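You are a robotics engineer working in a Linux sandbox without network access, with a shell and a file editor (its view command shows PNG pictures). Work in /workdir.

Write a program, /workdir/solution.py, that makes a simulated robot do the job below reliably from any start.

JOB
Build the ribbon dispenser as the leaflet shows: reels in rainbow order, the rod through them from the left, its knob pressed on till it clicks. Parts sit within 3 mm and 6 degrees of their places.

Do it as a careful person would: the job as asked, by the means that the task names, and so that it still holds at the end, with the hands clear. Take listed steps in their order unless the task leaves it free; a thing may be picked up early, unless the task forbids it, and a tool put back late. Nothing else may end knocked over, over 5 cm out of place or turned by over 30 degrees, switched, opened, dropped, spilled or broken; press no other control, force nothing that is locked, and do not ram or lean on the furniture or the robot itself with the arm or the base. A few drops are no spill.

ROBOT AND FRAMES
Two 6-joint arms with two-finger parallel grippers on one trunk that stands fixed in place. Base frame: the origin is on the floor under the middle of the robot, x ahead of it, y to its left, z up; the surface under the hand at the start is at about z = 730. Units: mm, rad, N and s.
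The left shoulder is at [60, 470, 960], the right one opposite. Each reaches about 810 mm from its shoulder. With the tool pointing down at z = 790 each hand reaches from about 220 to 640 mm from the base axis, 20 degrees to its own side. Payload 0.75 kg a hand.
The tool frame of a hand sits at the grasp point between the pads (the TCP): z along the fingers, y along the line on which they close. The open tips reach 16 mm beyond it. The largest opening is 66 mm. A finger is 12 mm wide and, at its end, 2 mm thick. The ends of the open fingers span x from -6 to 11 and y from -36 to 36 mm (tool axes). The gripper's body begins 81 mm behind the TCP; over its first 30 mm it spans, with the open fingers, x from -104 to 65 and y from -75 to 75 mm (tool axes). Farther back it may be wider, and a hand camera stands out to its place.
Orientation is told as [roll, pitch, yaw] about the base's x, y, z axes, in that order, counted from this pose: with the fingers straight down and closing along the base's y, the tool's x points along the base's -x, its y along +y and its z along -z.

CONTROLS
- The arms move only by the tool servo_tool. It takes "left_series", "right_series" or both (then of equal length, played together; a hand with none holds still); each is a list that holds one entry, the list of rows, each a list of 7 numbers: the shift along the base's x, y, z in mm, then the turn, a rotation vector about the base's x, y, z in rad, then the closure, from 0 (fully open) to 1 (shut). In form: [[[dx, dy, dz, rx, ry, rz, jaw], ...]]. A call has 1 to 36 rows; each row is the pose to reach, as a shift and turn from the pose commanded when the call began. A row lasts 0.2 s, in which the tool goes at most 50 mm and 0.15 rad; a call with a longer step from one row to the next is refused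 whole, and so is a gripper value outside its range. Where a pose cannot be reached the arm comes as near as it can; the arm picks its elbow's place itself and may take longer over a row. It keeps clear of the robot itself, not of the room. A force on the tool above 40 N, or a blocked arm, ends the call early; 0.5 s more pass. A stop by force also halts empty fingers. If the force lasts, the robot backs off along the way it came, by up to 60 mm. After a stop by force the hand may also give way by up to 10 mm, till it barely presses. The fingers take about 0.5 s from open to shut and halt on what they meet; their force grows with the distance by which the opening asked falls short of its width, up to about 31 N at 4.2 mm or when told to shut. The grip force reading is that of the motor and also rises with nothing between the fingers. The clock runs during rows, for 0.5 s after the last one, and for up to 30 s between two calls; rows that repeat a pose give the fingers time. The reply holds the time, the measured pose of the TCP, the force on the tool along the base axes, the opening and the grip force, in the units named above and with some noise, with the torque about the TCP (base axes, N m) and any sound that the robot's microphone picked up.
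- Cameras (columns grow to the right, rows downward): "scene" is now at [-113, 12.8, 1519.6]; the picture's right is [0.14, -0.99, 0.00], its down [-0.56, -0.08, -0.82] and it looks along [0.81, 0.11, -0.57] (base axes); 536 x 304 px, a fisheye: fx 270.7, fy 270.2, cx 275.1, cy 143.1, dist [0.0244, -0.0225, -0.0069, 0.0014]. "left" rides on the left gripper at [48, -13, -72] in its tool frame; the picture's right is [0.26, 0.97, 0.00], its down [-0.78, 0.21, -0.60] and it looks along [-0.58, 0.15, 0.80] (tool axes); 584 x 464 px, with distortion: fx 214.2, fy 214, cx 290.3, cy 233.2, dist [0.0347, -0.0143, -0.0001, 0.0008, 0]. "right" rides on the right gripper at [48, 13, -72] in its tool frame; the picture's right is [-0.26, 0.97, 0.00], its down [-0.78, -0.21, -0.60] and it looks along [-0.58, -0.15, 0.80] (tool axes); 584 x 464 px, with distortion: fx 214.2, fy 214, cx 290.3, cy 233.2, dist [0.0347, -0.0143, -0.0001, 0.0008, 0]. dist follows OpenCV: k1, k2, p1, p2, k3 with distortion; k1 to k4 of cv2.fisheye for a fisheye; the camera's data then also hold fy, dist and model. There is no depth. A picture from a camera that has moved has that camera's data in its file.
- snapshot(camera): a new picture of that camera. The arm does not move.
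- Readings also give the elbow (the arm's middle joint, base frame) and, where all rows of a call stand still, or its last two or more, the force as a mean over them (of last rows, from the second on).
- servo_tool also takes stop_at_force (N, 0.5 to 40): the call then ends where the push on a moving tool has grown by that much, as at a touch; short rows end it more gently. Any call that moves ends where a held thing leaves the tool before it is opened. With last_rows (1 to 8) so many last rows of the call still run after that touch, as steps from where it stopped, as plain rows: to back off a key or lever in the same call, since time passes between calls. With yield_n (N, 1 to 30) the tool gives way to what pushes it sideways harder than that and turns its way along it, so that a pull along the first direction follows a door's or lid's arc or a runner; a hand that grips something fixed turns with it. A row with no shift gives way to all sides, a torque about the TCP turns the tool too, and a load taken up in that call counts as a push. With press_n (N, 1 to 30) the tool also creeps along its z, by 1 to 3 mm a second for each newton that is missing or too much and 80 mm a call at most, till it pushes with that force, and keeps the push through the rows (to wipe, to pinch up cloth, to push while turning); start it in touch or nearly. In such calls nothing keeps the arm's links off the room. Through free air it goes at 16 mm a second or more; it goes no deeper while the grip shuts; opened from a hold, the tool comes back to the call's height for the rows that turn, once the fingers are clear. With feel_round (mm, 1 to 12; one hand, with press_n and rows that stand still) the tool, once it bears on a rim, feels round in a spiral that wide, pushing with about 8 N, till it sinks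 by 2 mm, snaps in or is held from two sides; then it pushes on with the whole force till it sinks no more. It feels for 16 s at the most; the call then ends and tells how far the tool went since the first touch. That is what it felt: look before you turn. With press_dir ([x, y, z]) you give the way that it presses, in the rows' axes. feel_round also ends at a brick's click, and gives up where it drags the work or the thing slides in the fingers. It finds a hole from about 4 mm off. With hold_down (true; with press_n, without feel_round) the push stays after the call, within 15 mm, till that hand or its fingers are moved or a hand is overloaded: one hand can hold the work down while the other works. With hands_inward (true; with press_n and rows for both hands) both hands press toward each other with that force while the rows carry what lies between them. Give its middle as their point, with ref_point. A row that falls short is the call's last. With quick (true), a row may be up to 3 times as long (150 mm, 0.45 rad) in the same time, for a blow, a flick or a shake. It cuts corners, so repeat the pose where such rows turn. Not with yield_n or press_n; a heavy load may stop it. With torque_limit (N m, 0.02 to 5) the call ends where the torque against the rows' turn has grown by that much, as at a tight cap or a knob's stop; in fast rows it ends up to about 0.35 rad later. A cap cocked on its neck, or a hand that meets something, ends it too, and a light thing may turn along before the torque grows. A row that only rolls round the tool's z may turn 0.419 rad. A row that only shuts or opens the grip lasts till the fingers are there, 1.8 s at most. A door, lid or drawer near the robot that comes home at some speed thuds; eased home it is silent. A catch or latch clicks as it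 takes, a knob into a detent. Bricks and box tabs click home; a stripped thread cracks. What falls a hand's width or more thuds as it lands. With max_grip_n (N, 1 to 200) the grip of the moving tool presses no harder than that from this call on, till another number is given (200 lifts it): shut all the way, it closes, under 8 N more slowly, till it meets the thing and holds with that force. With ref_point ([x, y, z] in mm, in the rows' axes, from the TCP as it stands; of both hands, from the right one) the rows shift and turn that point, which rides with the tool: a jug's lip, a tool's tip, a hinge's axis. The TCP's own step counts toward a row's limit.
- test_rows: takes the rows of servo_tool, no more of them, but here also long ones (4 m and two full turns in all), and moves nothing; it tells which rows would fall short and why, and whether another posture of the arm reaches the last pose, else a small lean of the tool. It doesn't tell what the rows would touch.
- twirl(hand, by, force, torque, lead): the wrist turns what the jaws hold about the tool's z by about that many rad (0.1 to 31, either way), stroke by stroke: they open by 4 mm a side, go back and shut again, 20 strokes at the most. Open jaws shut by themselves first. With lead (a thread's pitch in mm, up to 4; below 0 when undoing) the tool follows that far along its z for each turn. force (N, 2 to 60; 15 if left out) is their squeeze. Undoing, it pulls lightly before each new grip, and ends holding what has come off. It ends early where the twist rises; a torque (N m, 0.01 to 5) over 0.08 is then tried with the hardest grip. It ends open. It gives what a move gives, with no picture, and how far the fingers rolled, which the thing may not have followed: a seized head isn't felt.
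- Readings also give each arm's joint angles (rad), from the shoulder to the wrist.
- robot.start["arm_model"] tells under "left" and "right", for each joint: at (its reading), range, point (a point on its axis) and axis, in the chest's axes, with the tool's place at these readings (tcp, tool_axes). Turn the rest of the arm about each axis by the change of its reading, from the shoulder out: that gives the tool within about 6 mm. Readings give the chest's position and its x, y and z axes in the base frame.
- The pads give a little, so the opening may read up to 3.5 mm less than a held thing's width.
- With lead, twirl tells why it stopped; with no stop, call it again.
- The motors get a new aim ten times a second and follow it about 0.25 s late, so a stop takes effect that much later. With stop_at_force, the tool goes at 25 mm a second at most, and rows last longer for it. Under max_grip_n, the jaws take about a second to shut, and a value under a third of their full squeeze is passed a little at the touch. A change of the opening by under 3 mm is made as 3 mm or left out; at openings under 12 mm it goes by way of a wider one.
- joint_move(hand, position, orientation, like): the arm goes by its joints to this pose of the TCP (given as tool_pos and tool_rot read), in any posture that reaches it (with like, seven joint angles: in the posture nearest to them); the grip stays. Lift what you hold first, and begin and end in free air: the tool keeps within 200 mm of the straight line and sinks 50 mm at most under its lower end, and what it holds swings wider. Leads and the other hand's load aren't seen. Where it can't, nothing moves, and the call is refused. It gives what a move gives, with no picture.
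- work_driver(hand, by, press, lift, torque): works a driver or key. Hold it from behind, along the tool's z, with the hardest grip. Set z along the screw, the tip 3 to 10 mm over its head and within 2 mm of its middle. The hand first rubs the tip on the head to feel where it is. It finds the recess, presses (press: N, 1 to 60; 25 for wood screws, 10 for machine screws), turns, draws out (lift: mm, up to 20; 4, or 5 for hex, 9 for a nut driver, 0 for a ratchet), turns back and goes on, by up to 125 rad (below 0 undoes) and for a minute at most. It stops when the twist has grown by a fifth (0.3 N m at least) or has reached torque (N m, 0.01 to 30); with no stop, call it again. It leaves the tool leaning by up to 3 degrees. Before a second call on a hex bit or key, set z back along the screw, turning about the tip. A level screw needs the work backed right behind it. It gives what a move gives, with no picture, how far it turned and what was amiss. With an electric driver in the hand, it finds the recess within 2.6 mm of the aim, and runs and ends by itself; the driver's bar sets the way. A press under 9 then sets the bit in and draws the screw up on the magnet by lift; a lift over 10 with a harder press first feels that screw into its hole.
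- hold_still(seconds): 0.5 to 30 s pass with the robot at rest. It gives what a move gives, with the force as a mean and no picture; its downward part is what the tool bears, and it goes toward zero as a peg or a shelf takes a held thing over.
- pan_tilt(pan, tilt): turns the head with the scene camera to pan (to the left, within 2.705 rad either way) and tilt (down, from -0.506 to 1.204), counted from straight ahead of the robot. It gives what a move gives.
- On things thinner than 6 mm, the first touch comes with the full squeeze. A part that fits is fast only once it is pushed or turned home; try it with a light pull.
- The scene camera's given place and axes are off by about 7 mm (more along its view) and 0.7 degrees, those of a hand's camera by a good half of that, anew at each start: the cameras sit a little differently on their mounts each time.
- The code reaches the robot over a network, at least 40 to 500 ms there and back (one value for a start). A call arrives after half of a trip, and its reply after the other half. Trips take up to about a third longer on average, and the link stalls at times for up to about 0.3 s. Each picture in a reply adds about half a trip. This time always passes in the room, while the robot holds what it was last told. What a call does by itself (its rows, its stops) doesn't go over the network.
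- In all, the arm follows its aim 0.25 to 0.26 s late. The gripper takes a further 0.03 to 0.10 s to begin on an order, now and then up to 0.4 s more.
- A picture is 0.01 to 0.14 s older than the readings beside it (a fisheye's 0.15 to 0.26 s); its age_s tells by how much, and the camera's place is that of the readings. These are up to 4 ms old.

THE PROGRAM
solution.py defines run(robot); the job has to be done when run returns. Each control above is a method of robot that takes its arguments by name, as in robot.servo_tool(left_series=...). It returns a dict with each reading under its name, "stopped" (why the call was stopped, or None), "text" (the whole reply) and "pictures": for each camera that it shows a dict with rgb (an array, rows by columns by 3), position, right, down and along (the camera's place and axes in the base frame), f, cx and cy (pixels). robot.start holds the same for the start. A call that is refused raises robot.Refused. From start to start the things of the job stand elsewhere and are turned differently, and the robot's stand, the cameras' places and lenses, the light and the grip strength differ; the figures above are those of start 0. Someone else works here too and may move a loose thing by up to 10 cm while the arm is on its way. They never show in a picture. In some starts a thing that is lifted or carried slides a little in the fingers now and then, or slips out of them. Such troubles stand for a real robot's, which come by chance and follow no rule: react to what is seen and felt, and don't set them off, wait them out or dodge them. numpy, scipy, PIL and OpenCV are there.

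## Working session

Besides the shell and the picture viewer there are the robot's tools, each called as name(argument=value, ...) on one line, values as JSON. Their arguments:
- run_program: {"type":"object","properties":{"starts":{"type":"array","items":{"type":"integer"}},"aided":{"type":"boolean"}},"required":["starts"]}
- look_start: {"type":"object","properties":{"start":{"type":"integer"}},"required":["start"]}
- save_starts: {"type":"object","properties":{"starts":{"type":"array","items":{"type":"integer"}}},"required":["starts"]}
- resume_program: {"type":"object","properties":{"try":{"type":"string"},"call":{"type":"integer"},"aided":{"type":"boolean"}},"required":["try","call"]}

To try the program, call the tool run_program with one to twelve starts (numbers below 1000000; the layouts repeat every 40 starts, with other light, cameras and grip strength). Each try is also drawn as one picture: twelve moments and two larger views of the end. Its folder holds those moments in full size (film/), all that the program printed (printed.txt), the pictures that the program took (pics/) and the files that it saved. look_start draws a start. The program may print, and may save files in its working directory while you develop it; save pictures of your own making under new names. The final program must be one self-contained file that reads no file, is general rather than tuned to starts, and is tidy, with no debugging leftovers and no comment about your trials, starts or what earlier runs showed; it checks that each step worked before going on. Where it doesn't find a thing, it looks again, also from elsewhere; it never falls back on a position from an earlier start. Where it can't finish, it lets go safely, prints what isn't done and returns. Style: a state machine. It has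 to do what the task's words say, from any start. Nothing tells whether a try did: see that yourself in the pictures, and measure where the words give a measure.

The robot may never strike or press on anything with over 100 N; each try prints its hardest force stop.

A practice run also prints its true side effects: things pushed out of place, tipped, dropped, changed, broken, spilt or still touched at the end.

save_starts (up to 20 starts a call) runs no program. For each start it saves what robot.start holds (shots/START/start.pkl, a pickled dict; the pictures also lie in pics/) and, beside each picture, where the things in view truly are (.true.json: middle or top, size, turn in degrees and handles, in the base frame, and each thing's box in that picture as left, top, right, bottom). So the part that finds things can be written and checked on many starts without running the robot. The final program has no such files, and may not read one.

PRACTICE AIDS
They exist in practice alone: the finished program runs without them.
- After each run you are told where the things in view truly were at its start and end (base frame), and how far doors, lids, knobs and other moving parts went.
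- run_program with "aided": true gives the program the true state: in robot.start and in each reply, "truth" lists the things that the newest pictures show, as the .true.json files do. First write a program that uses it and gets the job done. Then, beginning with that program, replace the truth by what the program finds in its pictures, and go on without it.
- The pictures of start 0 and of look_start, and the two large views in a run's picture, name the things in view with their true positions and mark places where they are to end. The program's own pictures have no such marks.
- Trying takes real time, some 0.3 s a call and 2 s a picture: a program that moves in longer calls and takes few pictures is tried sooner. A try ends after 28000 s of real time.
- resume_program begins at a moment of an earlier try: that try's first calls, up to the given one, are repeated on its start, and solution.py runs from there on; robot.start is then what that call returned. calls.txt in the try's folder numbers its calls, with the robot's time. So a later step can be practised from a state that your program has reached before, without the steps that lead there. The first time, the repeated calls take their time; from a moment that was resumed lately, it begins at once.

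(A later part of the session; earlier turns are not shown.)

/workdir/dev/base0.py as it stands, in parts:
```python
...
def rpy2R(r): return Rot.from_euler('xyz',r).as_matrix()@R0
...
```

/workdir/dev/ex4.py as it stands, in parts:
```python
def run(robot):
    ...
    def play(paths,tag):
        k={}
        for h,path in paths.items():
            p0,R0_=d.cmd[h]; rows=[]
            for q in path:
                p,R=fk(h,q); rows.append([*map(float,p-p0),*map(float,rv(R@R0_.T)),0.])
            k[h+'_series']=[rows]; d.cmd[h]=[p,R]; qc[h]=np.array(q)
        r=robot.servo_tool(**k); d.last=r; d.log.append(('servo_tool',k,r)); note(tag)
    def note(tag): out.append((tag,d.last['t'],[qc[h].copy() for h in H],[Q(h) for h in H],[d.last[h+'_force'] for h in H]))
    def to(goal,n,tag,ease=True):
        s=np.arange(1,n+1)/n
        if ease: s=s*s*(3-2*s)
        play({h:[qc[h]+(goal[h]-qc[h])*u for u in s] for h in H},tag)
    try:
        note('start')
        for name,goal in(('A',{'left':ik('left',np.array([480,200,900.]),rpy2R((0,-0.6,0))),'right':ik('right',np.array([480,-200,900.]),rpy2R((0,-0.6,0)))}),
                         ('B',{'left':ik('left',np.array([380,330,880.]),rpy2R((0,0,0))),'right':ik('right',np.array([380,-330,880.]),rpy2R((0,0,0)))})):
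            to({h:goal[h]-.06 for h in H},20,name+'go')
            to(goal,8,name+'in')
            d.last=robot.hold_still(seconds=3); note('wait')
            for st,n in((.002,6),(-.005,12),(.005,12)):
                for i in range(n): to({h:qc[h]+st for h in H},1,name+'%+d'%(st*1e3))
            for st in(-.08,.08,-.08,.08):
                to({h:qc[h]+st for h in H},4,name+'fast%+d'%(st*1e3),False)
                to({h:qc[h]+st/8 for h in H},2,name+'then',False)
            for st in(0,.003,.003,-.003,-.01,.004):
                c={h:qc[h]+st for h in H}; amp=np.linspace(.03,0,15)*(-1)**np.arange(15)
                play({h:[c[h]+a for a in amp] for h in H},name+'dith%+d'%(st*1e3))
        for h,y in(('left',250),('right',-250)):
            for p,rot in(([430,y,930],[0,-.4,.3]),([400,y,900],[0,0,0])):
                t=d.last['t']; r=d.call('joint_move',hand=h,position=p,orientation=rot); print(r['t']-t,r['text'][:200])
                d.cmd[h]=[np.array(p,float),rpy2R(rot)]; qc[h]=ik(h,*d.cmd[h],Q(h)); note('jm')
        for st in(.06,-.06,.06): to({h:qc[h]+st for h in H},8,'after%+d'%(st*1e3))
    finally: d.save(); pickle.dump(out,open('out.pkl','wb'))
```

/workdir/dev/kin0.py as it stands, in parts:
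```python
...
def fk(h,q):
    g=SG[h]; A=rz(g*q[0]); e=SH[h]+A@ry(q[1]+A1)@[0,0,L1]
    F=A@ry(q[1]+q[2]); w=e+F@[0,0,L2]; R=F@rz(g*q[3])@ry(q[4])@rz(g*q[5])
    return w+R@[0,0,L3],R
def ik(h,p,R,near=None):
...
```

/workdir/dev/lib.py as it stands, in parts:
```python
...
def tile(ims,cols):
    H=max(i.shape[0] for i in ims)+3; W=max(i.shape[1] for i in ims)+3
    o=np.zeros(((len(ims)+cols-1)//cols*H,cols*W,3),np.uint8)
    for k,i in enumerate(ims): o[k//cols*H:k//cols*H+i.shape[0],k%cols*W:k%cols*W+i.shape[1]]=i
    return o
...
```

```bash
cd /workdir/dev; cat > so.py <<'E'
import pickle,sys,glob,numpy as np
np.set_printoptions(linewidth=200)
o=pickle.load(open(glob.glob(f'/workdir/runs/{sys.argv[1]}/out.pkl')[0],'rb')); p=o[0][3]
a,b=(int(x) for x in sys.argv[2:4]) if len(sys.argv)>2 else (0,999)
for i,(tag,t,qc,q,F) in enumerate(o):
    f=lambda v:' '.join('%3d'%x for x in np.clip(np.round(v*1e3),-99,99))
    if a<=i<b: print('%-9s'%tag,' || '.join(f(qc[k]-q[k])+' | '+f(q[k]-p[k]) for k in(0,1)),np.round(F[0]).astype(int))
    p=q
E
python3 so.py 007_start0; python3 so.py 007_start7 | awk 'NR<5||NR>34||NR%3==0'
```

```text
start       1   1   0  -1   0   2 |   0   0   0   0   0   0 ||   0   0  -1   0   0   1 |   0   0   0   0   0   0 [0 0 0]
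Ago         3 -10  -1 -29   9  31 | -99 -99  99 -99 -99  99 ||   3   2  -2   8   0  -6 |  99  99  21 -99 -99  99 [ 4 -4  0]
Ain         5  22 -12  -7  16  16 |  58  28  71  38  53  75 ||   2   9  -9  12  13  -9 |  61  53  67  56  47  63 [0 1 1]
wait        5  22 -12  -9  14  18 |   0   0   0   2   2  -2 ||   2   8  -9  10  11  -7 |   0   1   0   2   2  -2 [0 0 1]
A+2         7  22 -10 -12   9  23 |   0   2   0   5   7  -3 ||   4   6  -7   7   9  -1 |   0   4   0   5   4  -4 [-1  1  1]
A+2         6  22 -10  -8  11  18 |   3   2   2  -2   0   7 ||   2   8  -8  11  11  -5 |   4   0   3  -2   0   6 [ 0 -1  2]
A+2         6  21  -8  -8  12  20 |   2   3   0   2   1   0 ||   4  10  -8   8  12  -1 |   0   0   2   5   1  -2 [0 0 1]
A+2         6  19  -8  -8  12  19 |   2   4   2   2   2   3 ||   5   7  -6  10  10   1 |   1   5   0   0   4   0 [-1  0  1]
A+2         5  21  -6  -7   9  21 |   3   0   0   1   5   0 ||   5   9  -7  12  12  -2 |   2   0   3   0   0   5 [ 0 -1  1]
A+2         5  20  -9  -5  11  16 |   2   3   5   0   0   7 ||   3   9  -9  12  12  -2 |   4   2   4   2   2   2 [0 0 1]
A-5         4  15 -14 -17   7  26 |  -4   0   0   7  -1 -15 ||  -2   4 -14   5   2  -3 |   0   0   0   2   5  -4 [-1  0  0]
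A-5         0  10 -19 -12   9  16 |  -1   0   0 -10  -7   5 ||  -1  -1 -14   0  -1   7 |  -6   0  -5   0  -2 -15 [-1  0  0]
A-5         4   5 -15 -19   4  25 |  -9   0  -9   2   0 -14 ||  -5  -6 -13   4  -4  -3 |  -1   0  -6  -9  -2   5 [ 0  2 -1]
A-5         3   0 -17 -17   1  25 |  -4   0  -3  -7  -2  -5 ||  -6 -11 -17  11  -1  -6 |  -4   0  -1 -12  -8  -2 [ 0  1 -1]
A-5         5  -5 -15 -25   1  36 |  -7   0  -7   3  -5 -16 ||  -2 -14 -16   4   0  -2 |  -9  -2  -6   2  -6  -9 [ 0  0 -3]
A-5         7  -3 -18 -20  12  26 |  -7  -7  -2 -10 -16   5 ||  -2 -17 -18   5   3  -4 |  -5  -2  -3  -6  -8  -3 [ 0  0 -2]
A-5         3  -7 -21 -18  12  23 |  -1  -1  -2  -7  -5  -2 ||   0 -21 -16   1   5   0 |  -7  -1  -7  -1  -7  -9 [ 0  0 -3]
A-5         0  -8 -16 -19   6  21 |  -2  -4 -10  -4   1  -3 ||  -3 -20 -14   0   0  -3 |  -2  -6  -7  -4   0  -2 [ 0  1 -2]
A-5         4  -8 -17 -21   6  30 |  -9  -5  -4  -3  -5 -14 ||   0 -20 -17   2   6   0 |  -8  -5  -2  -7 -11  -8 [ 1 -1 -2]
A-5         6  -6 -17 -26  10  34 |  -7  -7  -5   0  -9  -9 ||  -1 -20 -15   2   4  -1 |  -4  -5  -7  -5  -3  -4 [ 1  0 -2]
A-5         3 -11 -15 -22   5  23 |  -2   0  -7  -9   0   6 ||  -1 -21 -13   1   3   3 |  -5  -4  -7  -4  -4  -9 [ 0  0 -2]
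A-5         5 -11 -13 -29   5  36 |  -7  -5  -7   2  -5 -18 ||   1 -19 -15  -1   8   1 |  -7  -7  -3  -3 -10  -3 [ 0  0 -3]
A+5        10  -4  -8 -20  13  30 |   0  -2   0  -4  -3  11 ||   6 -14  -8   6  13   1 |   0   0  -2  -2   0   5 [ 3 -2 -1]
A+5         6   1  -7  -8  15  18 |   9   0   4  -7   3  17 ||   4  -9  -8  14  11  -6 |   7   0   5  -3   7  12 [ 4 -2 -1]
A+5         7   6  -5 -19   9  28 |   4   0   3  16  11  -5 ||   4  -4  -5  12  11  -3 |   5   0   2   7   5   2 [1 0 0]
A+5         4  11  -7 -11  14  18 |   8   0   7  -3   0  15 ||   4   1  -5   5  14   0 |   5   0   5  12   2   2 [ 2 -2  0]
A+5         7  16  -7 -11  12  24 |   2   0   5   5   7  -1 ||   5   6  -7  10  16   0 |   4   0   7   0   3   5 [ 1 -1  1]
A+5         8  19  -9 -18  12  29 |   4   2   7  12   5   0 ||   1   7  -6  17   9 -13 |   9   4   4  -2  12  18 [1 1 2]
A+5         8  23  -9 -11  15  24 |   5   1   5  -2   2  10 ||   3   5  -4  13   8  -4 |   3   7   3   9   6  -4 [0 0 2]
A+5        11  21  -6 -19  19  31 |   2   7   2  13   1  -2 ||   3   5  -3   8   8  -1 |   5   5   4  10   5   2 [ 0 -1  1]
A+5         2  20  -6  -5  10  15 |  14   6   5  -9  14  21 ||   4   6  -3   6  11   4 |   4   4   5   7   2   0 [2 0 1]
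A+5         7  22  -7  -9  13  25 |   0   3   6   9   2  -5 ||  -1   6  -8  16  11 -15 |  10   5  10  -5   5  24 [1 0 1]
A+5         7  22  -9  -9  13  18 |   5   5   7   5   5  12 ||   4   9  -5   9   7  -5 |   0   2   2  12   9  -5 [0 0 0]
A+5        10  25 -12 -11  18  24 |   2   2   8   7   0  -1 ||   5   9  -7   8  11   0 |   4   5   7   6   1   0 [1 0 2]
Afast-80    4  -8 -19 -23   8  25 | -74 -47 -73 -68 -70 -81 ||   0 -24 -14  -3   2   4 | -75 -47 -73 -69 -71 -84 [ 1 -1 -2]
Athen       6  -9 -15 -27   8  34 | -12  -9 -14  -6 -10 -19 ||  -1 -23 -12  -3   5   8 |  -9 -11 -12 -10 -13 -14 [ 1  0 -2]
Afast+80    6  20  -8  -2  15  20 |  80  51  73  55  73  94 ||   4   8  -5   4  13   9 |  75  49  73  73  72  79 [0 0 1]
Athen       7  23 -14  -5  18  14 |   9   7  16  13   7  16 ||   2   9 -12  15  12  -5 |  12   9  17  -1  11  24 [0 0 0]
Afast-80    4 -10 -21 -19   6  18 | -77 -47 -73 -66 -68 -84 ||  -1 -24 -10  -2  -1   2 | -77 -47 -82 -63 -67 -87 [ 0  0 -2]
Athen       2  -9 -15 -22   8  27 |  -8 -11 -16  -7 -12 -19 ||  -1 -22 -15   1   6   4 | -10 -12  -5 -13 -17 -12 [ 2 -1 -2]
Afast+80    6  22  -8  -2  13  18 |  76  49  73  60  75  89 ||   0   4  -3  11   8  -3 |  79  54  68  70  78  87 [ 0 -1  0]
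Athen       5  21  -9  -5   9  17 |  11  11  11  13  14  11 ||   3   6  -7  10  11  -5 |   7   8  14  11   7  12 [0 0 1]
start       1   0   1   0  -2   2 |   0   0   0   0   0   0 ||   1   1  -1  -1   0   0 |   0   0   0   0   0   0 [ 0  0 -1]
Ago         0 -16   1 -15   5  17 | -99 -99  99 -99 -99  99 ||   3   5  -4   3   9  -2 |  49  99  85 -99 -99  99 [ 5 -4  0]
Ain         5  15  -2  -9  13  14 |  55  29  63  54  52  63 ||   4   8  -5   5   9   0 |  59  57  61  58  60  58 [2 0 2]
wait        5  15  -2  -9  13  14 |   0   0   0   0   0   0 ||   4   8  -5   5   9   0 |   0   0   0   0   0   0 [ 1 -1  1]
A+2         6  15  -3 -10  11  18 |   2   4   0   5   6   0 ||   4   8  -6   9  10  -5 |   2   4   0   2   3   2 [0 1 0]
A+2         7  18  -6  -7  16  19 |   1   0   6   1   0   3 ||   3   9  -6   8   9   1 |   2   2   0   4   3  -1 [0 1 1]
A-5         0   6 -14 -12   6  18 |  -3   0   0  -2  -5  -7 ||   0  -1 -17  -3   2   7 |  -7   0  -2   0  -5 -14 [0 0 1]
A-5         3  -9 -16 -22   5  27 |  -7   0  -6   2  -9 -10 ||  -1 -16 -20   1  10  -1 |  -5   0   0  -7  -9  -1 [ 0  0 -2]
A-5         4 -15 -12 -21   4  28 |  -9  -5  -4   0  -7 -12 ||  -3 -19 -16   3   4  -2 |  -4  -5  -8  -5  -2  -8 [ 1 -1 -3]
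A-5         3 -14 -15 -17   6  23 |  -7  -4  -5  -5  -7  -8 ||  -1 -18 -17   4   8   1 |  -5  -9   0 -12  -9  -4 [ 2 -1 -2]
A+5         6  -4  -5 -14  15  25 |   7   0   0   0   3   7 ||   4  -9  -7   9  13  -1 |   4   0   4  -2   0   7 [ 2 -2 -1]
A+5         7  11   0  -9  12  23 |   3   0   5   2   4   1 ||   3   6  -4   7  11   2 |   6   0   4   3   8   8 [ 1 -1  1]
A+5         4  15  -1  -8  10  24 |   7   6   4   2   9   1 ||   4  10 -11   6  13   1 |   4   4   8   9   2   5 [0 0 2]
A+5         5  16  -3 -10  13  25 |   6   6   5   5   7  -2 ||   4   9  -5   5   9   4 |   7   7   3   4   9   3 [ 1 -1  0]
Afast-80    4 -13 -14 -17   4  25 | -79 -51 -66 -72 -72 -86 ||   4 -18 -14  -9   6  12 | -79 -53 -73 -68 -75 -89 [ 0 -1 -3]
Athen       4 -16 -10 -29   5  36 | -10  -7 -14   2 -11 -21 ||  -3 -23 -13  -1   1   2 |  -3  -5 -11 -18  -5   0 [ 0  0 -3]
Afast+80    4  18  -7  -3  15   9 |  80  46  77  54  70  99 ||   0  10  -1   7   4   6 |  77  47  68  72  77  76 [ 1 -1  2]
Athen       3  16   2  -7   7  19 |  11  12   1  14  18   0 ||   5  11  -5   3   9   5 |   5   9  14  14   5  11 [0 0 1]
Afast-80    2 -13 -16 -21   4  26 | -79 -51 -62 -66 -77 -87 ||   4 -18 -14 -10   2  18 | -79 -51 -71 -67 -73 -93 [ 1 -1 -2]
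Athen       4 -16 -10 -31   3  39 | -12  -7 -16   0  -9 -23 ||  -1 -20 -15   1   3   4 |  -5  -8  -9 -21 -11   4 [ 0  1 -3]
Afast+80    4  18  -5   0  15  14 |  80  46  75  49  68  99 ||   2  11  -5   9   9   0 |  77  49  70  72  74  84 [1 1 2]
Athen       3  16  -2  -7  12  17 |  11  12   7  17  13   7 ||   3   9  -7   7  12   0 |   9  12  12  12   7  10 [0 1 0]
```

```bash
cd /workdir/dev; cat > so2.py <<'E'
import pickle,sys,glob,numpy as np
from kin0 import *
np.set_printoptions(linewidth=200)
o=pickle.load(open(glob.glob(f'/workdir/runs/{sys.argv[1]}/out.pkl')[0],'rb')); p=o[0][3]
a,b=(int(x) for x in sys.argv[2:4]) if len(sys.argv)>2 else (0,999)
for i,(tag,t,qc,q,F) in enumerate(o):
    f=lambda v:' '.join('%5.1f'%x for x in v); s=''
    for k,h in enumerate(('left','right')):
        pc,Rc=fk(h,qc[k]); pm,Rm=fk(h,q[k]); s+=f(pm-pc)+' |'+f(Rot.from_matrix(Rm@Rc.T).as_rotvec()*1e3)+' || '
    if a<=i<b: print('%-9s %.1f'%(tag,t),s)
print(o[3][3])
E
python3 so2.py 007_start0 2 36; python3 - <<'E'
import pickle
L=pickle.load(open('/workdir/runs/007_start0/log.pkl','rb'))
print(L[8][2]['text']); print(L[8][2].keys())
E
```

```text
Ain       6.8  -0.4   0.6   6.8 |-14.5  -9.4 -12.4 ||   0.5  -0.6   2.5 |  7.8 -11.0   3.4 || 
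wait      10.5  -0.7   0.9   6.6 |-13.2  -7.5 -11.9 ||   0.2  -0.9   1.8 |  5.7  -8.4   2.9 || 
A+2       11.3  -0.2   2.1   6.9 | -9.9  -5.4  -9.9 ||   0.7  -1.6   1.2 |  2.7  -6.0   3.2 || 
A+2       12.2   0.0   1.4   7.2 |-11.7  -8.3  -9.9 ||   0.5  -0.7   2.2 |  4.7  -9.7   5.0 || 
A+2       13.0   0.5   0.8   7.4 |-12.1  -9.4 -12.0 ||   1.0  -1.2   3.0 |  6.5  -9.9   5.2 || 
A+2       13.8   0.5   0.9   6.4 |-11.5  -7.8 -11.2 ||   1.7  -1.7   2.2 |  1.9  -9.5   6.0 || 
A+2       14.7   0.7   0.5   8.0 |-10.2 -10.1 -12.9 ||   1.8  -1.6   3.1 |  4.6 -12.1   5.6 || 
A+2       15.5   0.2   0.9   6.7 |-10.7  -8.9 -10.8 ||   0.8  -1.2   2.4 |  3.3 -10.6   7.6 || 
A-5       16.3  -2.9   2.0   1.7 | -2.9   6.7 -11.6 ||  -3.3  -2.0  -2.5 | -6.2   4.4   2.8 || 
A-5       17.2  -4.9   1.5  -2.1 | -0.0  10.5 -11.0 ||  -3.9  -2.9  -5.4 |-14.2  12.1   5.8 || 
A-5       18.0  -4.0   3.1  -3.8 |  5.1  17.0  -8.2 ||  -4.8  -1.9  -7.5 |-16.1  14.0   2.1 || 
A-5       18.9  -4.9   3.9  -7.1 | 13.3  22.3  -8.7 ||  -5.4  -2.2 -10.8 |-22.4  15.9   5.9 || 
A-5       19.7  -4.8   4.1  -9.4 | 16.4  28.8 -11.5 ||  -4.7  -3.2 -12.5 |-20.6  21.0   2.0 || 
A-5       20.8  -3.7   3.7  -8.7 |  6.4  22.3  -9.8 ||  -5.0  -3.1 -14.6 |-20.9  23.3   2.5 || 
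A-5       21.6  -5.4   2.7 -11.7 | 10.5  26.6 -12.4 ||  -4.3  -3.0 -16.1 |-20.3  26.4   2.8 || 
A-5       22.4  -5.4   1.4 -10.9 | 10.6  26.5 -10.2 ||  -4.8  -2.0 -15.4 |-19.5  26.7   0.2 || 
A-5       23.3  -4.6   3.2 -11.5 | 15.4  28.0 -12.3 ||  -4.1  -2.8 -16.1 |-20.1  25.6   3.9 || 
A-5       24.3  -4.1   3.0 -10.6 | 10.4  27.2 -13.3 ||  -3.9  -2.2 -15.6 |-19.5  25.0   3.0 || 
A-5       25.2  -4.4   2.4 -12.6 | 11.8  29.9  -6.9 ||  -3.5  -1.8 -15.6 |-21.4  25.1   5.1 || 
A-5       26.2  -3.9   2.5 -12.3 | 14.0  31.4 -11.6 ||  -3.2  -1.9 -15.3 |-15.0  24.4   3.5 || 
A+5       27.0  -0.2   2.7  -5.8 |  3.3  14.1 -10.7 ||   0.6  -2.3  -9.3 | -8.9   9.1   4.7 || 
A+5       28.0   0.1   0.9  -1.9 | -1.4   2.7 -12.2 ||   0.7  -2.1  -6.3 | -8.2   1.8   3.9 || 
A+5       28.9  -0.3   1.4   0.3 | -2.9   5.5 -10.4 ||   1.3  -1.4  -2.7 | -3.6  -3.4   5.3 || 
A+5       29.7  -0.5  -0.1   2.9 | -9.4  -2.8 -12.2 ||   1.1  -0.4  -0.4 |  4.7  -4.7   5.9 || 
A+5       30.6   0.4   1.4   5.3 | -7.6  -5.9 -12.8 ||   1.5  -1.0   1.8 |  4.8 -10.6   8.4 || 
A+5       31.5  -0.3   1.8   5.6 |-10.2  -2.7 -12.3 ||   1.0  -0.6   2.7 |  4.3 -12.9   1.7 || 
A+5       32.3   0.6   1.4   8.2 |-13.6 -10.5 -13.4 ||   1.5  -1.1   2.1 |  0.9 -10.5   4.3 || 
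A+5       33.1   1.7   0.9   7.9 |-18.7  -8.5 -14.1 ||   1.4  -0.7   2.1 |  3.1  -8.5   4.2 || 
A+5       34.0  -0.0  -0.6   7.8 |-11.8 -11.3 -12.5 ||   1.7  -0.4   2.6 |  4.5  -9.3   7.8 || 
A+5       35.0   1.0   0.8   8.3 |-11.8 -10.9 -15.2 ||   0.1   0.2   1.5 |  5.8 -11.0   2.5 || 
A+5       35.9   0.6   1.2   7.5 |-14.7  -9.2  -9.4 ||   1.4  -1.5   3.4 |  5.5 -10.2  -0.1 || 
A+5       36.7   1.0   1.9   8.0 |-16.8  -9.8 -12.8 ||   1.4  -1.6   2.8 |  5.3  -9.5   4.5 || 
Afast-80  38.1  -4.4   2.5 -12.8 | 11.0  29.5  -8.8 ||  -3.3  -1.9 -18.4 |-21.9  31.2   2.5 || 
Athen     39.3  -3.1   2.4 -12.2 | 12.7  28.4 -11.7 ||  -2.7  -0.3 -17.1 |-20.7  27.4   8.2 || 
[array([ 0.716,  0.312,  1.808, -0.656,  0.634,  1.169]), array([ 0.719,  0.326,  1.805, -0.675,  0.637,  1.194])]
t: 15.5
left_tool_pos: [471.9, 200.7, 895.9]
left_tool_rot: [-0.002, -0.581, 0.002]
left_force: [0.3, 0.2, 0.6]
left_ft_torque: [-0.02, -0.06, -0.05]
left_gripper_width: 66.0
left_finger_force: 0.1
left_joint angles: [0.728, 0.326, 0.0, 1.817, -0.648, 0.649, 1.183]
left_elbow: [173.9, 369.1, 1225.0]
right_tool_pos: [472.5, -200.7, 891.8]
right_tool_rot: [-0.007, -0.583, 0.0]
right_force: [-0.2, -0.3, 0.9]
right_ft_torque: [0.05, -0.04, 0.06]
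right_gripper_width: 66.0
right_finger_force: 0.0
right_joint angles: [0.73, 0.337, 0.0, 1.817, -0.665, 0.648, 1.201]
right_elbow: [176.0, -366.2, 1224.1]
left joints allow a turn about the tool's z of: [4.189, -1.745]
right joints allow a turn about the tool's z of: [1.745, -4.189]
chest position: [0.1, -0.0, 960.1]
chest axes: [[1.0, 0.0, 0.0], [0.0, 1.0, 0.0], [0.0, 0.0, 1.0]]
head pan, tilt: [0.134, 0.606]
dict_keys(['stopped', 'text', 't', 'left_tool_pos', 'left_tool_rot', 'left_force', 'left_ft_torque', 'left_gripper_width', 'left_finger_force', 'left_joint angles', 'left_elbow', 'right_tool_pos', 'right_tool_rot', 'right_force', 'right_ft_torque', 'right_gripper_width', 'right_finger_force', 'right_joint angles', 'right_elbow', "left joints allow a turn about the tool's z of", "right joints allow a turn about the tool's z of", 'chest position', 'chest axes', 'head pan, tilt', 'truth', 'pictures'])
```

```bash
cd /workdir/dev; python3 - <<'E'
s=open('ex4.py').read()
a=s.index("        for name,goal in"); b=s.index("        for h,y in(('left',250)")
s=s[:a]+'''        goal={'left':ik('left',np.array([480,200,900.]),rpy2R((0,-0.6,0))),'right':ik('right',np.array([380,-330,880.]),rpy2R((0,0,0)))}
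        to({h:goal[h]-.06 for h in H},20,'go')
        to(goal,8,'in')
        for i in range(5): to({h:qc[h] for h in H},1,'zero')
        for i in range(14): to({h:qc[h]+.0005 for h in H},1,'+.5')
        for i in range(8): to({h:qc[h]+.002*np.eye(6)[4] for h in H},1,'J5+2')
        for i in range(8): to({h:qc[h]-.002*np.eye(6)[4] for h in H},1,'J5-2')
        for i in range(6): play({h:[qc[h]+.004]*5 for h in H},'+4hold')
        for st in(0,.002,.002,-.002,-.008,.004):
            c={h:qc[h]+st for h in H}; amp=(np.linspace(1,0,16)*np.tile([1,1,-1,-1],4))[:,None]*[.008,.022,.01,.01,.01,.01]
            play({h:[c[h]+a for a in amp] for h in H},'dith%+d'%(st*1e3))
'''+s[b:]
open('ex4.py','w').write(s)
E
cat base0.py kin0.py ex4.py > ../solution.py
```

```text
(no output)
```

run_program(starts=[0], aided=true)

```text
start 0: the program ran to its end; ended at 81 s after 56 calls; force stops 0; side effects: none; picture: runs/008_start0/film.png
truly, at the start (base frame, mm): end cheek middle [575.0, 260.0, 777.0], turned -90.0 degrees; end cheek middle [575.0, 180.0, 777.0], turned -90.0 degrees; red satin reel middle [575.0, -290.0, 763.0], turned 9.0 degrees; orange satin reel middle [475.0, -350.0, 763.0], turned 10.0 degrees; yellow satin reel middle [475.0, -230.0, 763.0], turned 15.0 degrees; green satin reel middle [575.0, -230.0, 763.0], turned 11.0 degrees; blue satin reel middle [475.0, -290.0, 763.0], turned 12.0 degrees; purple satin reel middle [575.0, -350.0, 763.0], turned 7.0 degrees; reel rod middle [404.0, 217.0, 753.0], turned 0.0 degrees; tie rail middle [396.0, -19.0, 741.0], turned 73.0 degrees; rod knob middle [371.0, -290.0, 747.0], turned 180.0 degrees; ribbon project board middle [470.0, -30.0, 741.0], turned -90.0 degrees; dispenser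 base middle [500.0, -50.0, 752.0], turned -90.0 degrees; folded yellow t-shirt middle [505.0, -554.0, 761.0], turned -89.0 degrees; folded yellow t-shirt middle [515.0, -550.0, 740.0], turned -91.0 degrees
truly, at the end (base frame, mm): end cheek middle [575.0, 260.0, 777.0], turned -90.0 degrees; end cheek middle [575.0, 180.0, 777.0], turned -90.0 degrees; red satin reel middle [575.0, -290.0, 763.0], turned 9.0 degrees; orange satin reel middle [475.0, -350.0, 763.0], turned 10.0 degrees; yellow satin reel middle [475.0, -230.0, 763.0], turned 15.0 degrees; green satin reel middle [575.0, -230.0, 763.0], turned 11.0 degrees; blue satin reel middle [475.0, -290.0, 763.0], turned 12.0 degrees; purple satin reel middle [575.0, -350.0, 763.0], turned 7.0 degrees; reel rod middle [404.0, 217.0, 753.0], turned 0.0 degrees; tie rail middle [396.0, -19.0, 741.0], turned 73.0 degrees; rod knob middle [371.0, -290.0, 747.0], turned 180.0 degrees; dispenser base middle [500.0, -50.0, 752.0], turned -90.0 degrees; ribbon project board middle [470.0, -30.0, 741.0], turned -90.0 degrees; folded yellow t-shirt middle [505.0, -554.0, 761.0], turned -89.0 degrees; folded yellow t-shirt middle [515.0, -550.0, 740.0], turned -91.0 degrees
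50 joint_move dt 0.78 None []
1.2000000000000028 t: 70.4
left_tool_pos: [428.8, 250.8, 916.7]
left_tool_rot: [0.031, -0.387, 0.283]
left_force: [1.9, -1.3, -2.0]
left_ft_torque: [-0.03, -0.05, -0.06]
left_gripper_width: 66.0
left_finger_force: 0.2
l
51 joint_move dt 0.66 None []
1.2999999999999972 t: 71.7
left_tool_pos: [395.8, 251.6, 894.8]
left_tool_rot: [0.014, 0.011, -0.005]
left_force: [-2.0, 0.9, -0.3]
left_ft_torque: [0.03, -0.05, -0.03]
left_gripper_width: 66.0
left_finger_force: 0.1
le
52 joint_move dt 0.62 None []
1.0999999999999943 t: 72.8
left_tool_pos: [395.9, 251.9, 894.8]
left_tool_rot: [0.01, 0.012, -0.005]
left_force: [-1.2, -0.4, -0.3]
left_ft_torque: [0.08, 0.01, -0.01]
left_gripper_width: 66.0
left_finger_force: 0.2
lef
53 joint_move dt 0.65 None []
1.2999999999999972 t: 74.1
left_tool_pos: [396.0, 251.9, 894.8]
left_tool_rot: [0.01, 0.012, -0.005]
left_force: [-2.6, 1.4, 0.7]
left_ft_torque: [0.12, 0.04, -0.02]
left_gripper_width: 66.0
left_finger_force: 0.0
left_
```

```bash
cd /workdir/dev; python3 so.py 008_start0 2 99; cat ../runs/008*/printed.txt | cut -c1-200 | head -30
```

```text
in          5  22 -10  -9  13  16 |  56  28  71  46  47  70 ||   2  15  -3   3   6   2 |  56  54  67  51  47  59 [0 1 1]
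zero        4  20 -10  -9   7  14 |   1   2   0   0   6   2 ||   2  15  -3   3   6   2 |   0   0   0   0   0   0 [0 0 2]
zero        4  20 -10  -9   7  14 |   0   0   0   0   0   0 ||   2  15  -3   3   6   2 |   0   0   0   0   0   0 [0 0 0]
zero        4  20 -10  -9   7  14 |   0   0   0   0   0   0 ||   2  15  -3   3   6   2 |   0   0   0   0   0   0 [-1  0  0]
zero        4  20 -10  -9   7  14 |   0   0   0   0   0   0 ||   2  15  -3   3   6   2 |   0   0   0   0   0   0 [0 0 1]
zero        4  20 -10  -9   7  14 |   0   0   0   0   0   0 ||   2  15  -3   3   6   2 |   0   0   0   0   0   0 [0 0 1]
+.5         5  20 -10  -9   8  14 |   0   0   0   0   0   0 ||   1  15  -5   4   7   3 |   2   0   2   0   0   0 [0 0 2]
+.5         5  21  -9  -8   8  12 |   0   0   0   0   0   3 ||   1  16  -7   4   7   3 |   0   0   3   0   0   0 [0 0 1]
+.5         6  21 -11  -4   9   6 |   0   0   2  -4   0   6 ||   2  16  -7  -4   8   9 |   0   0   0   8   0  -5 [ 1 -1  1]
+.5         4  18 -10 -12   8  20 |   2   4   0   9   1 -13 ||   2  17  -6  -3   8   9 |   0   0   0   0   0   0 [0 2 1]
+.5         5  18 -10 -10   9  18 |   0   0   0  -2   0   2 ||   3  15  -6  -2   9   7 |   0   2   0   0   0   3 [0 0 2]
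+.5         5  19  -9  -8   9  14 |   0   0   0  -1   0   5 ||   3  14  -5  -2   6   1 |   0   2   0   0   3   6 [ 0 -1  1]
+.5         6  19 -14  -4  13  10 |   0   0   5  -4  -3   4 ||   4  14  -5  -2   7   2 |   0   0   0   0   0   0 [0 0 2]
+.5         4  20 -15  -1  13   8 |   2   0   2  -2   0   3 ||   4  15  -4  -1   7   2 |   0   0   0   0   0   0 [1 0 2]
+.5         5  19 -15 -12   5  16 |   0   1   0  11   9  -8 ||   3  15  -4   0   8   0 |   2   0   0   0   0   3 [-2  2  1]
+.5         5  20 -14 -11   5  17 |   0   0   0   0   0   0 ||   2  16  -7   0   8   0 |   1   0   4   0   0   0 [-2  2  1]
+.5         4  18 -14 -11   6  16 |   2   2   0   0   0   1 ||   4  14  -7   1   7   1 |  -1   2   0   0   2   0 [-1  2  1]
+.5         4  19 -13 -10   6  17 |   0   0   0   0   0   0 ||   1  15  -6   1   7  -1 |   3   0   0   0   0   2 [-1  2  2]
+.5         4  19 -13  -8   7  11 |   1   0   0  -2   0   6 ||   2  15  -6   2   8   0 |   0   0   0   0   0   0 [0 0 0]
+.5         4  20 -12  -7   7  12 |   0   0   0   0   0   0 ||   2  16  -5   2   6   0 |   0   0   0   0   2   0 [-2  0  1]
J5+2        4  20 -12  -4  11   9 |   0   0   0  -3  -2   3 ||   2  16  -5   2   8   0 |   0   0   0   0   0   0 [1 0 2]
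J5+2        4  20 -16  -4  13   9 |   0   0   4   0   0   0 ||   2  16  -5   2  10   0 |   0   0   0   0   0   0 [1 0 1]
J5+2        4  20 -16  -4  10   9 |   0   0   0   0   5   0 ||   2  13  -5   2   0   0 |   0   3   0   0  12   0 [-1  2  1]
J5+2        4  20 -16  -4  12   9 |   0   0   0   0   0   0 ||   2  13  -6  -3   2   2 |   0   0   1   5   0  -2 [0 1 1]
J5+2        4  20 -16  -2  14   7 |   0   0   0  -2   0   2 ||   2  13  -8  -3   4   2 |   0   0   2   0   0   0 [ 1 -1  0]
J5+2        4  20 -16  -2  16   7 |   0   0   0   0   0   0 ||   2  13  -8  -2   6   0 |   0   0   0  -1   0   2 [ 1 -1  0]
J5+2        4  20 -16  -2  13   7 |   0   0   0   0   5   0 ||   2  13  -8  -2   8   0 |   0   0   0   0   0   0 [0 0 1]
J5+2        4  20 -16  -2  15   7 |   0   0   0   0   0   0 ||   2  13  -8  -2  10   0 |   0   0   0   0   0   0 [1 0 1]
J5-2        4  20 -16  -2  13   7 |   0   0   0   0   0   0 ||   2  13  -8  -2   8   0 |   0   0   0   0   0   0 [1 0 1]
J5-2        4  20 -16  -2   9   7 |   0   0   0   0   2   0 ||   2  13  -8  -2   4   0 |   0   0   0   0   2   0 [0 1 1]
J5-2        4  20 -16  -2   9  11 |   0   0   0   0  -2  -4 ||   2  13  -8  -2   2   0 |   0   0   0   0   0   0 [-1  0  1]
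J5-2        4  20 -16  -2   7  11 |   0   0   0   0   0   0 ||   2  13  -8  -2   0   0 |   0   0   0   0   0   0 [0 0 1]
J5-2        4  20 -16  -2   5  11 |   0   0   0   0   0   0 ||   2  13  -8  -2  -4  -2 |   0   0   0   0   2   2 [0 1 1]
J5-2        4  18 -16  -4   3  11 |   0   2   0   2   0   0 ||   2  13  -8  -3   0  -2 |   0   0   0   1  -6   0 [-1  1  1]
J5-2        4  18 -16  -9   8  19 |   0   0   0   5  -7  -8 ||   2  13  -8  -3  -2  -2 |   0   0   0   0   0   0 [-1 -1  1]
J5-2        4  18 -16  -9   6  19 |   0   0   0   0   0   0 ||   2  11  -8  -3  -4  -2 |   0   2   0   0   0   0 [-1  1  1]
+4hold      6  22 -12 -10  11  23 |   2   0   0   5  -1   0 ||   6  15  -4  -3   1   2 |   0   0   0   4  -1   0 [0 0 2]
+4hold      6  21 -13  -6  14  17 |   4   5   5   0   1  10 ||   5  14  -4  -1   4   1 |   5   5   4   2   1   5 [0 0 1]
+4hold      5  21 -14  -5  13  12 |   5   4   5   3   5   9 ||   2  14  -1   3   2   0 |   7   4   1   0   6   5 [-1  1  1]
+4hold      4  20 -15  -5  11  13 |   5   5   5   4   6   3 ||   6  15  -6  -5   6   7 |   0   3   9  12   0  -3 [0 0 0]
+4hold      4  22 -11  -3  12  17 |   4   2   0   2   3   0 ||   4  17  -5  -3   5   8 |   6   2   3   2   5   3 [1 0 0]
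+4hold      5  21 -11  -7  11  14 |   3   5   4   8   5   7 ||   1  18  -5   0   4   7 |   7   3   4   1   5   5 [1 1 1]
dith+0      3  11 -20  -9   5  17 |   2  10   9   2   6  -3 ||   1   4  -8  -2   2   1 |   0  14   3   2   2   6 [-2  0 -1]
dith+2      5   9 -19  -7   9  17 |   0   4   1   0  -2   2 ||   3   6  -8  -4   1   2 |   0   0   2   4   3   1 [ 0  1 -2]
dith+2      4   9 -21  -9   8  16 |   3   2   4   4   3   3 ||   4   6  -8  -3   1   4 |   1   2   2   1   2   0 [-1  1 -1]
dith-2      2   9 -19  -7   7  17 |   0  -2  -4  -4  -1  -3 ||   0   6  -8  -5  -1   3 |   2  -2  -2   0   0  -1 [0 1 0]
dith-8      2  10 -19  -5   8  13 |  -8  -9  -8 -10  -9  -4 ||   2   3  -9  -6   0   4 | -10  -5  -7  -7  -9  -9 [0 0 0]
dith+4      1   9 -20  -6   9  15 |   5   5   5   5   3   2 ||  -1   5 -10  -2  -2   5 |   7   2   5   0   6   3 [ 0  0 -1]
jm         -1 -28  -5   6   4   0 | -60 -99   0  99  99   5 ||  -1   5 -10  -2  -2   5 |   0   0   0   0   0   0 [ 2 -1 -2]
jm         -5  -5 -11   7   0  -4 | -99  63 -67  99  99 -99 ||  -1   5 -10  -2  -2   5 |   0   0   0   0   0   0 [-2  1  0]
jm         -2  -5 -11   2   0   3 |  -3   0   0   5   0  -7 ||   0 -26 -12  -4 -11  -5 |  99 -40 -99 -99 -99 -36 [-1  0  0]
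jm         -2  -5 -11   2   0   3 |   0   0   0   0   0   0 ||  -4  -2 -17   3   8   2 | -10  99 -99  99  99  99 [-3  1  1]
after+60    2  -5   0   2   4   0 |  56  60  49  60  56  63 ||   4  -3   1  -1   4   6 |  52  61  42  64  64  56 [0 0 1]
after-60    0 -28 -13  -7  -6   0 | -58 -37 -47 -51 -50 -60 ||   0 -28 -15  -3  -4   2 | -56 -35 -44 -58 -52 -56 [ 0  0 -3]
after+60    2  -8   0   4   0   4 |  58  40  47  49  54  56 ||   2  -3   0   4   6   6 |  58  35  45  53  50  56 [0 0 1]
50 joint_move dt 0.78 None []
1.2000000000000028 t: 70.4
left_tool_pos: [428.8, 250.8, 916.7]
left_tool_rot: [0.031, -0.387, 0.283]
left_force: [1.9, -1.3, -2.0]
left_ft_torque: [-0.03, -0.05, -0.06]
left_gripper_width: 66.0
left_finger_force: 0.2
l
51 joint_move dt 0.66 None []
1.2999999999999972 t: 71.7
left_tool_pos: [395.8, 251.6, 894.8]
left_tool_rot: [0.014, 0.011, -0.005]
left_force: [-2.0, 0.9, -0.3]
left_ft_torque: [0.03, -0.05, -0.03]
left_gripper_width: 66.0
left_finger_force: 0.1
le
52 joint_move dt 0.62 None []
1.0999999999999943 t: 72.8
left_tool_pos: [395.9, 251.9, 894.8]
left_tool_rot: [0.01, 0.012, -0.005]
left_force: [-1.2, -0.4, -0.3]
left_ft_torque: [0.08, 0.01, -0.01]
left_gripper_width: 66.0
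left_finger_force: 0.2
lef
53 joint_move dt 0.65 None []
1.2999999999999972 t: 74.1
left_tool_pos: [396.0, 251.9, 894.8]
```

```bash
cd /workdir/dev; cat > t7.py <<'E'
import json,glob,numpy as np,pickle
known=('end cheek','satin reel','reel rod','tie rail','rod knob','ribbon project','dispenser base')
for s in range(40):
    T={}
    for f in glob.glob(f'/workdir/shots/{s}/pics/*.true.json'):
        for t in json.load(open(f))['things']: T[(t['name'],tuple(t['centre']))]=t
    O=np.array([t['centre'] for t in T.values() if t['name']=='ribbon project board'][0])+[30,-20,-5]
    st=pickle.load(open(f'/workdir/shots/{s}/start.pkl','rb'))
    out=[]
    for t in T.values():
        if any(k in t['name'] for k in known): continue
        a=np.radians(t['yaw']); h=np.abs([[np.cos(a),np.sin(a)],[np.sin(a),np.cos(a)]])@np.array(t['size'][:2])/2; c=np.array(t['centre'])-O
        out.append('%s x%d..%d y%d..%d z%d'%(t['name'][-7:],c[0]-h[0],c[0]+h[0],c[1]-h[1],c[1]+h[1],t['foot_top_z'][1]-736))
    if s<14: print(s,O[:2],np.round(st['left_tool_pos']),np.round(st['right_tool_pos']),out)
    else: print(s,[o for o in out if 'leaflet' not in o][:1],end=' ')
E
python3 t7.py; python3 mont.py /workdir/v/a.png 0.75 3 ../runs/006_start23/pics/*right.png 2>&1 | tail -1; ls ../runs/006_start23/pics/ | grep png | tr '\n' ' '; cat mont.py
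```

```text
0 [500. -50.] [ 347.   56. 1017.] [ 369. -288. 1010.] ['t-shirt x-111..121 y-600..-407 z36', 't-shirt x-101..131 y-596..-403 z16']
1 [500. -50.] [ 286.   35. 1067.] [ 353. -223. 1063.] []
2 [ 500. -150.] [ 351.   33. 1024.] [ 371. -450. 1057.] ['t-shirt x-111..121 y-601..-408 z36', 't-shirt x-101..131 y-597..-404 z16']
000_left.png 000_right.png 000_scene.png 003_left.png 006_left.png 008_left.png 010_left.png 013_left.png 015_left.png 019_right.png 021_right.png 024_right.png 026_right.png 028_right.png 031_right.png 037_right.png 038_left.png 039_scene.png 041_right.png 042_left.png 043_scene.png 045_right.png 046_left.png 047_scene.png 049_right.png 050_left.png 051_scene.png 054_right.png 055_left.png 056_scene.png 058_right.png 059_left.png 060_scene.png 062_right.png 063_left.png 064_scene.png import cv2,sys,numpy as np
# usage: mont.py out scale cols files...   (hand pictures are turned upright)
out=sys.argv[1]; sc=float(sys.argv[2]); cols=int(sys.argv[3]); ims=[]
for f in sys.argv[4:]:
    im=cv2.imread(f)
    if 'left' in f or 'right' in f: im=im[::-1,::-1]
    im=cv2.resize(im,None,fx=sc,fy=sc,interpolation=cv2.INTER_CUBIC if sc>1 else cv2.INTER_AREA)
    cv2.putText(im,f.split('/')[-1],(4,14),0,0.5,(0,255,255),1); ims.append(im)
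H=max(i.shape[0] for i in ims); W=max(i.shape[1] for i in ims)
rows=(len(ims)+cols-1)//cols; o=np.zeros((rows*H,cols*W,3),np.uint8)
for k,i in enumerate(ims): o[k//cols*H:k//cols*H+i.shape[0],k%cols*W:k%cols*W+i.shape[1]]=i
cv2.imwrite(out,o)Traceback (most recent call last):
  File "/workdir/dev/t7.py", line 12, in <module>
    a=np.radians(t['yaw']); h=np.abs([[np.cos(a),np.sin(a)],[np.sin(a),np.cos(a)]])@np.array(t['size'][:2])/2; c=np.array(t['centre'])-O
                 ~^^^^^^^
KeyError: 'yaw'
```

```bash
cd /workdir/dev; sed -i "s/np.radians(t\['yaw'\])/np.radians(t.get('yaw',0))/; s/if s<14/if s<8/" t7.py; python3 t7.py; R=../runs/006_start23/pics; python3 mont.py /workdir/v/a.png 0.8 3 $R/037_right.png $R/041_right.png $R/045_right.png $R/049_right.png $R/058_right.png $R/062_right.png
```

```text
0 [500. -50.] [ 347.   56. 1017.] [ 369. -288. 1010.] ['t-shirt x-111..121 y-600..-407 z36', 't-shirt x-101..131 y-596..-403 z16']
1 [500. -50.] [ 286.   35. 1067.] [ 353. -223. 1063.] []
2 [ 500. -150.] [ 351.   33. 1024.] [ 371. -450. 1057.] ['t-shirt x-111..121 y-601..-408 z36', 't-shirt x-101..131 y-597..-404 z16']Traceback (most recent call last):
  File "/workdir/dev/t7.py", line 12, in <module>
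    a=np.radians(t.get('yaw',0)); h=np.abs([[np.cos(a),np.sin(a)],[np.sin(a),np.cos(a)]])@np.array(t['size'][:2])/2; c=np.array(t['centre'])-O
                                                                                                   ~^^^^^^^^
KeyError: 'size'
```

View /workdir/v/a.png

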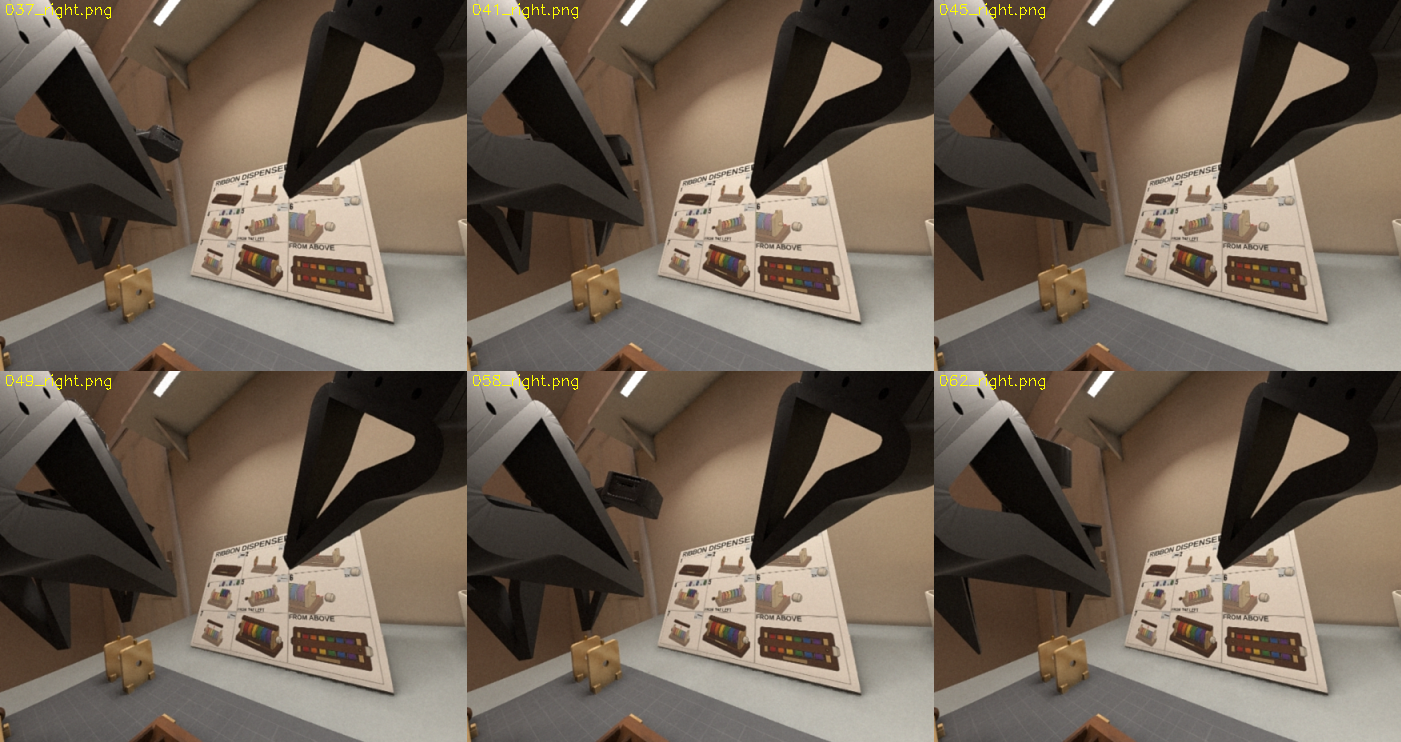

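```bash
cd /workdir/dev; sed -i "s/        a=np.radians/        if 'size' not in t: out.append(t['name']+str((np.array(t['centre'])-O).astype(int))); continue\n        a=np.radians/" t7.py; python3 t7.py
```

```text
0 [500. -50.] [ 347.   56. 1017.] [ 369. -288. 1010.] ['t-shirt x-111..121 y-600..-407 z36', 't-shirt x-101..131 y-596..-403 z16']
1 [500. -50.] [ 286.   35. 1067.] [ 353. -223. 1063.] []
2 [ 500. -150.] [ 351.   33. 1024.] [ 371. -450. 1057.] ['t-shirt x-111..121 y-601..-408 z36', 't-shirt x-101..131 y-597..-404 z16']
3 [ 400. -100.] [351.  22. 996.] [ 422. -389. 1022.] ['t-shirt x-111..121 y-601..-408 z36', 't-shirt x-101..131 y-597..-404 z16', 'yellow t-shirt[ 317 -459   30]']
4 [ 400. -100.] [350.  36. 996.] [ 363. -333. 1016.] ['t-shirt x-111..121 y-601..-408 z36', 't-shirt x-101..131 y-597..-404 z16', 'leaflet x191..384 y-170..250 z259']
5 [500.  50.] [334. 112. 976.] [ 329. -714. 1060.] ['t-shirt x-111..121 y-601..-408 z36']
6 [ 550. -100.] [ 287.   26. 1055.] [ 383. -314. 1008.] ['t-shirt x-111..121 y-601..-408 z36', 't-shirt x-101..131 y-597..-404 z16']
7 [500. -50.] [340.  90. 976.] [ 362. -259. 1019.] ['t-shirt x-111..121 y-600..-407 z36', 't-shirt x-101..131 y-596..-403 z16']
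8 ['t-shirt x-111..121 y-601..-408 z36'] 9 ['t-shirt x-111..121 y-600..-407 z36'] 10 ['t-shirt x-111..121 y-601..-408 z36'] 11 ['t-shirt x-111..121 y-601..-408 z36'] 12 [] 13 ['t-shirt x-111..121 y-601..-408 z36'] 14 ['t-shirt x-111..121 y-601..-408 z36'] 15 ['t-shirt x-111..121 y-601..-408 z36'] 16 ['t-shirt x-111..121 y-601..-408 z36'] 17 ['t-shirt x-111..121 y-601..-408 z36'] 18 ['t-shirt x-111..121 y-600..-407 z36'] 19 [] 20 ['t-shirt x-111..121 y-601..-408 z36'] 21 ['t-shirt x-111..121 y-601..-408 z36'] 22 ['t-shirt x-111..121 y-601..-408 z36'] 23 ['t-shirt x-111..121 y-601..-408 z36'] 24 ['t-shirt x-111..121 y-601..-408 z36'] 25 ['t-shirt x-111..121 y-601..-408 z36'] 26 ['t-shirt x-111..121 y-601..-408 z36'] 27 [] 28 ['t-shirt x-111..121 y-601..-408 z36'] 29 [] 30 [] 31 ['t-shirt x-111..121 y-601..-408 z36'] 32 ['t-shirt x-111..121 y-601..-408 z36'] 33 [] 34 [] 35 ['t-shirt x-111..121 y-601..-408 z36'] 36 ['t-shirt x-111..121 y-601..-408 z36'] 37 ['t-shirt x-111..121 y-601..-408 z36'] 38 ['t-shirt x-111..121 y-601..-408 z36'] 39 ['t-shirt x-111..121 y-601..-408 z36'] 
```

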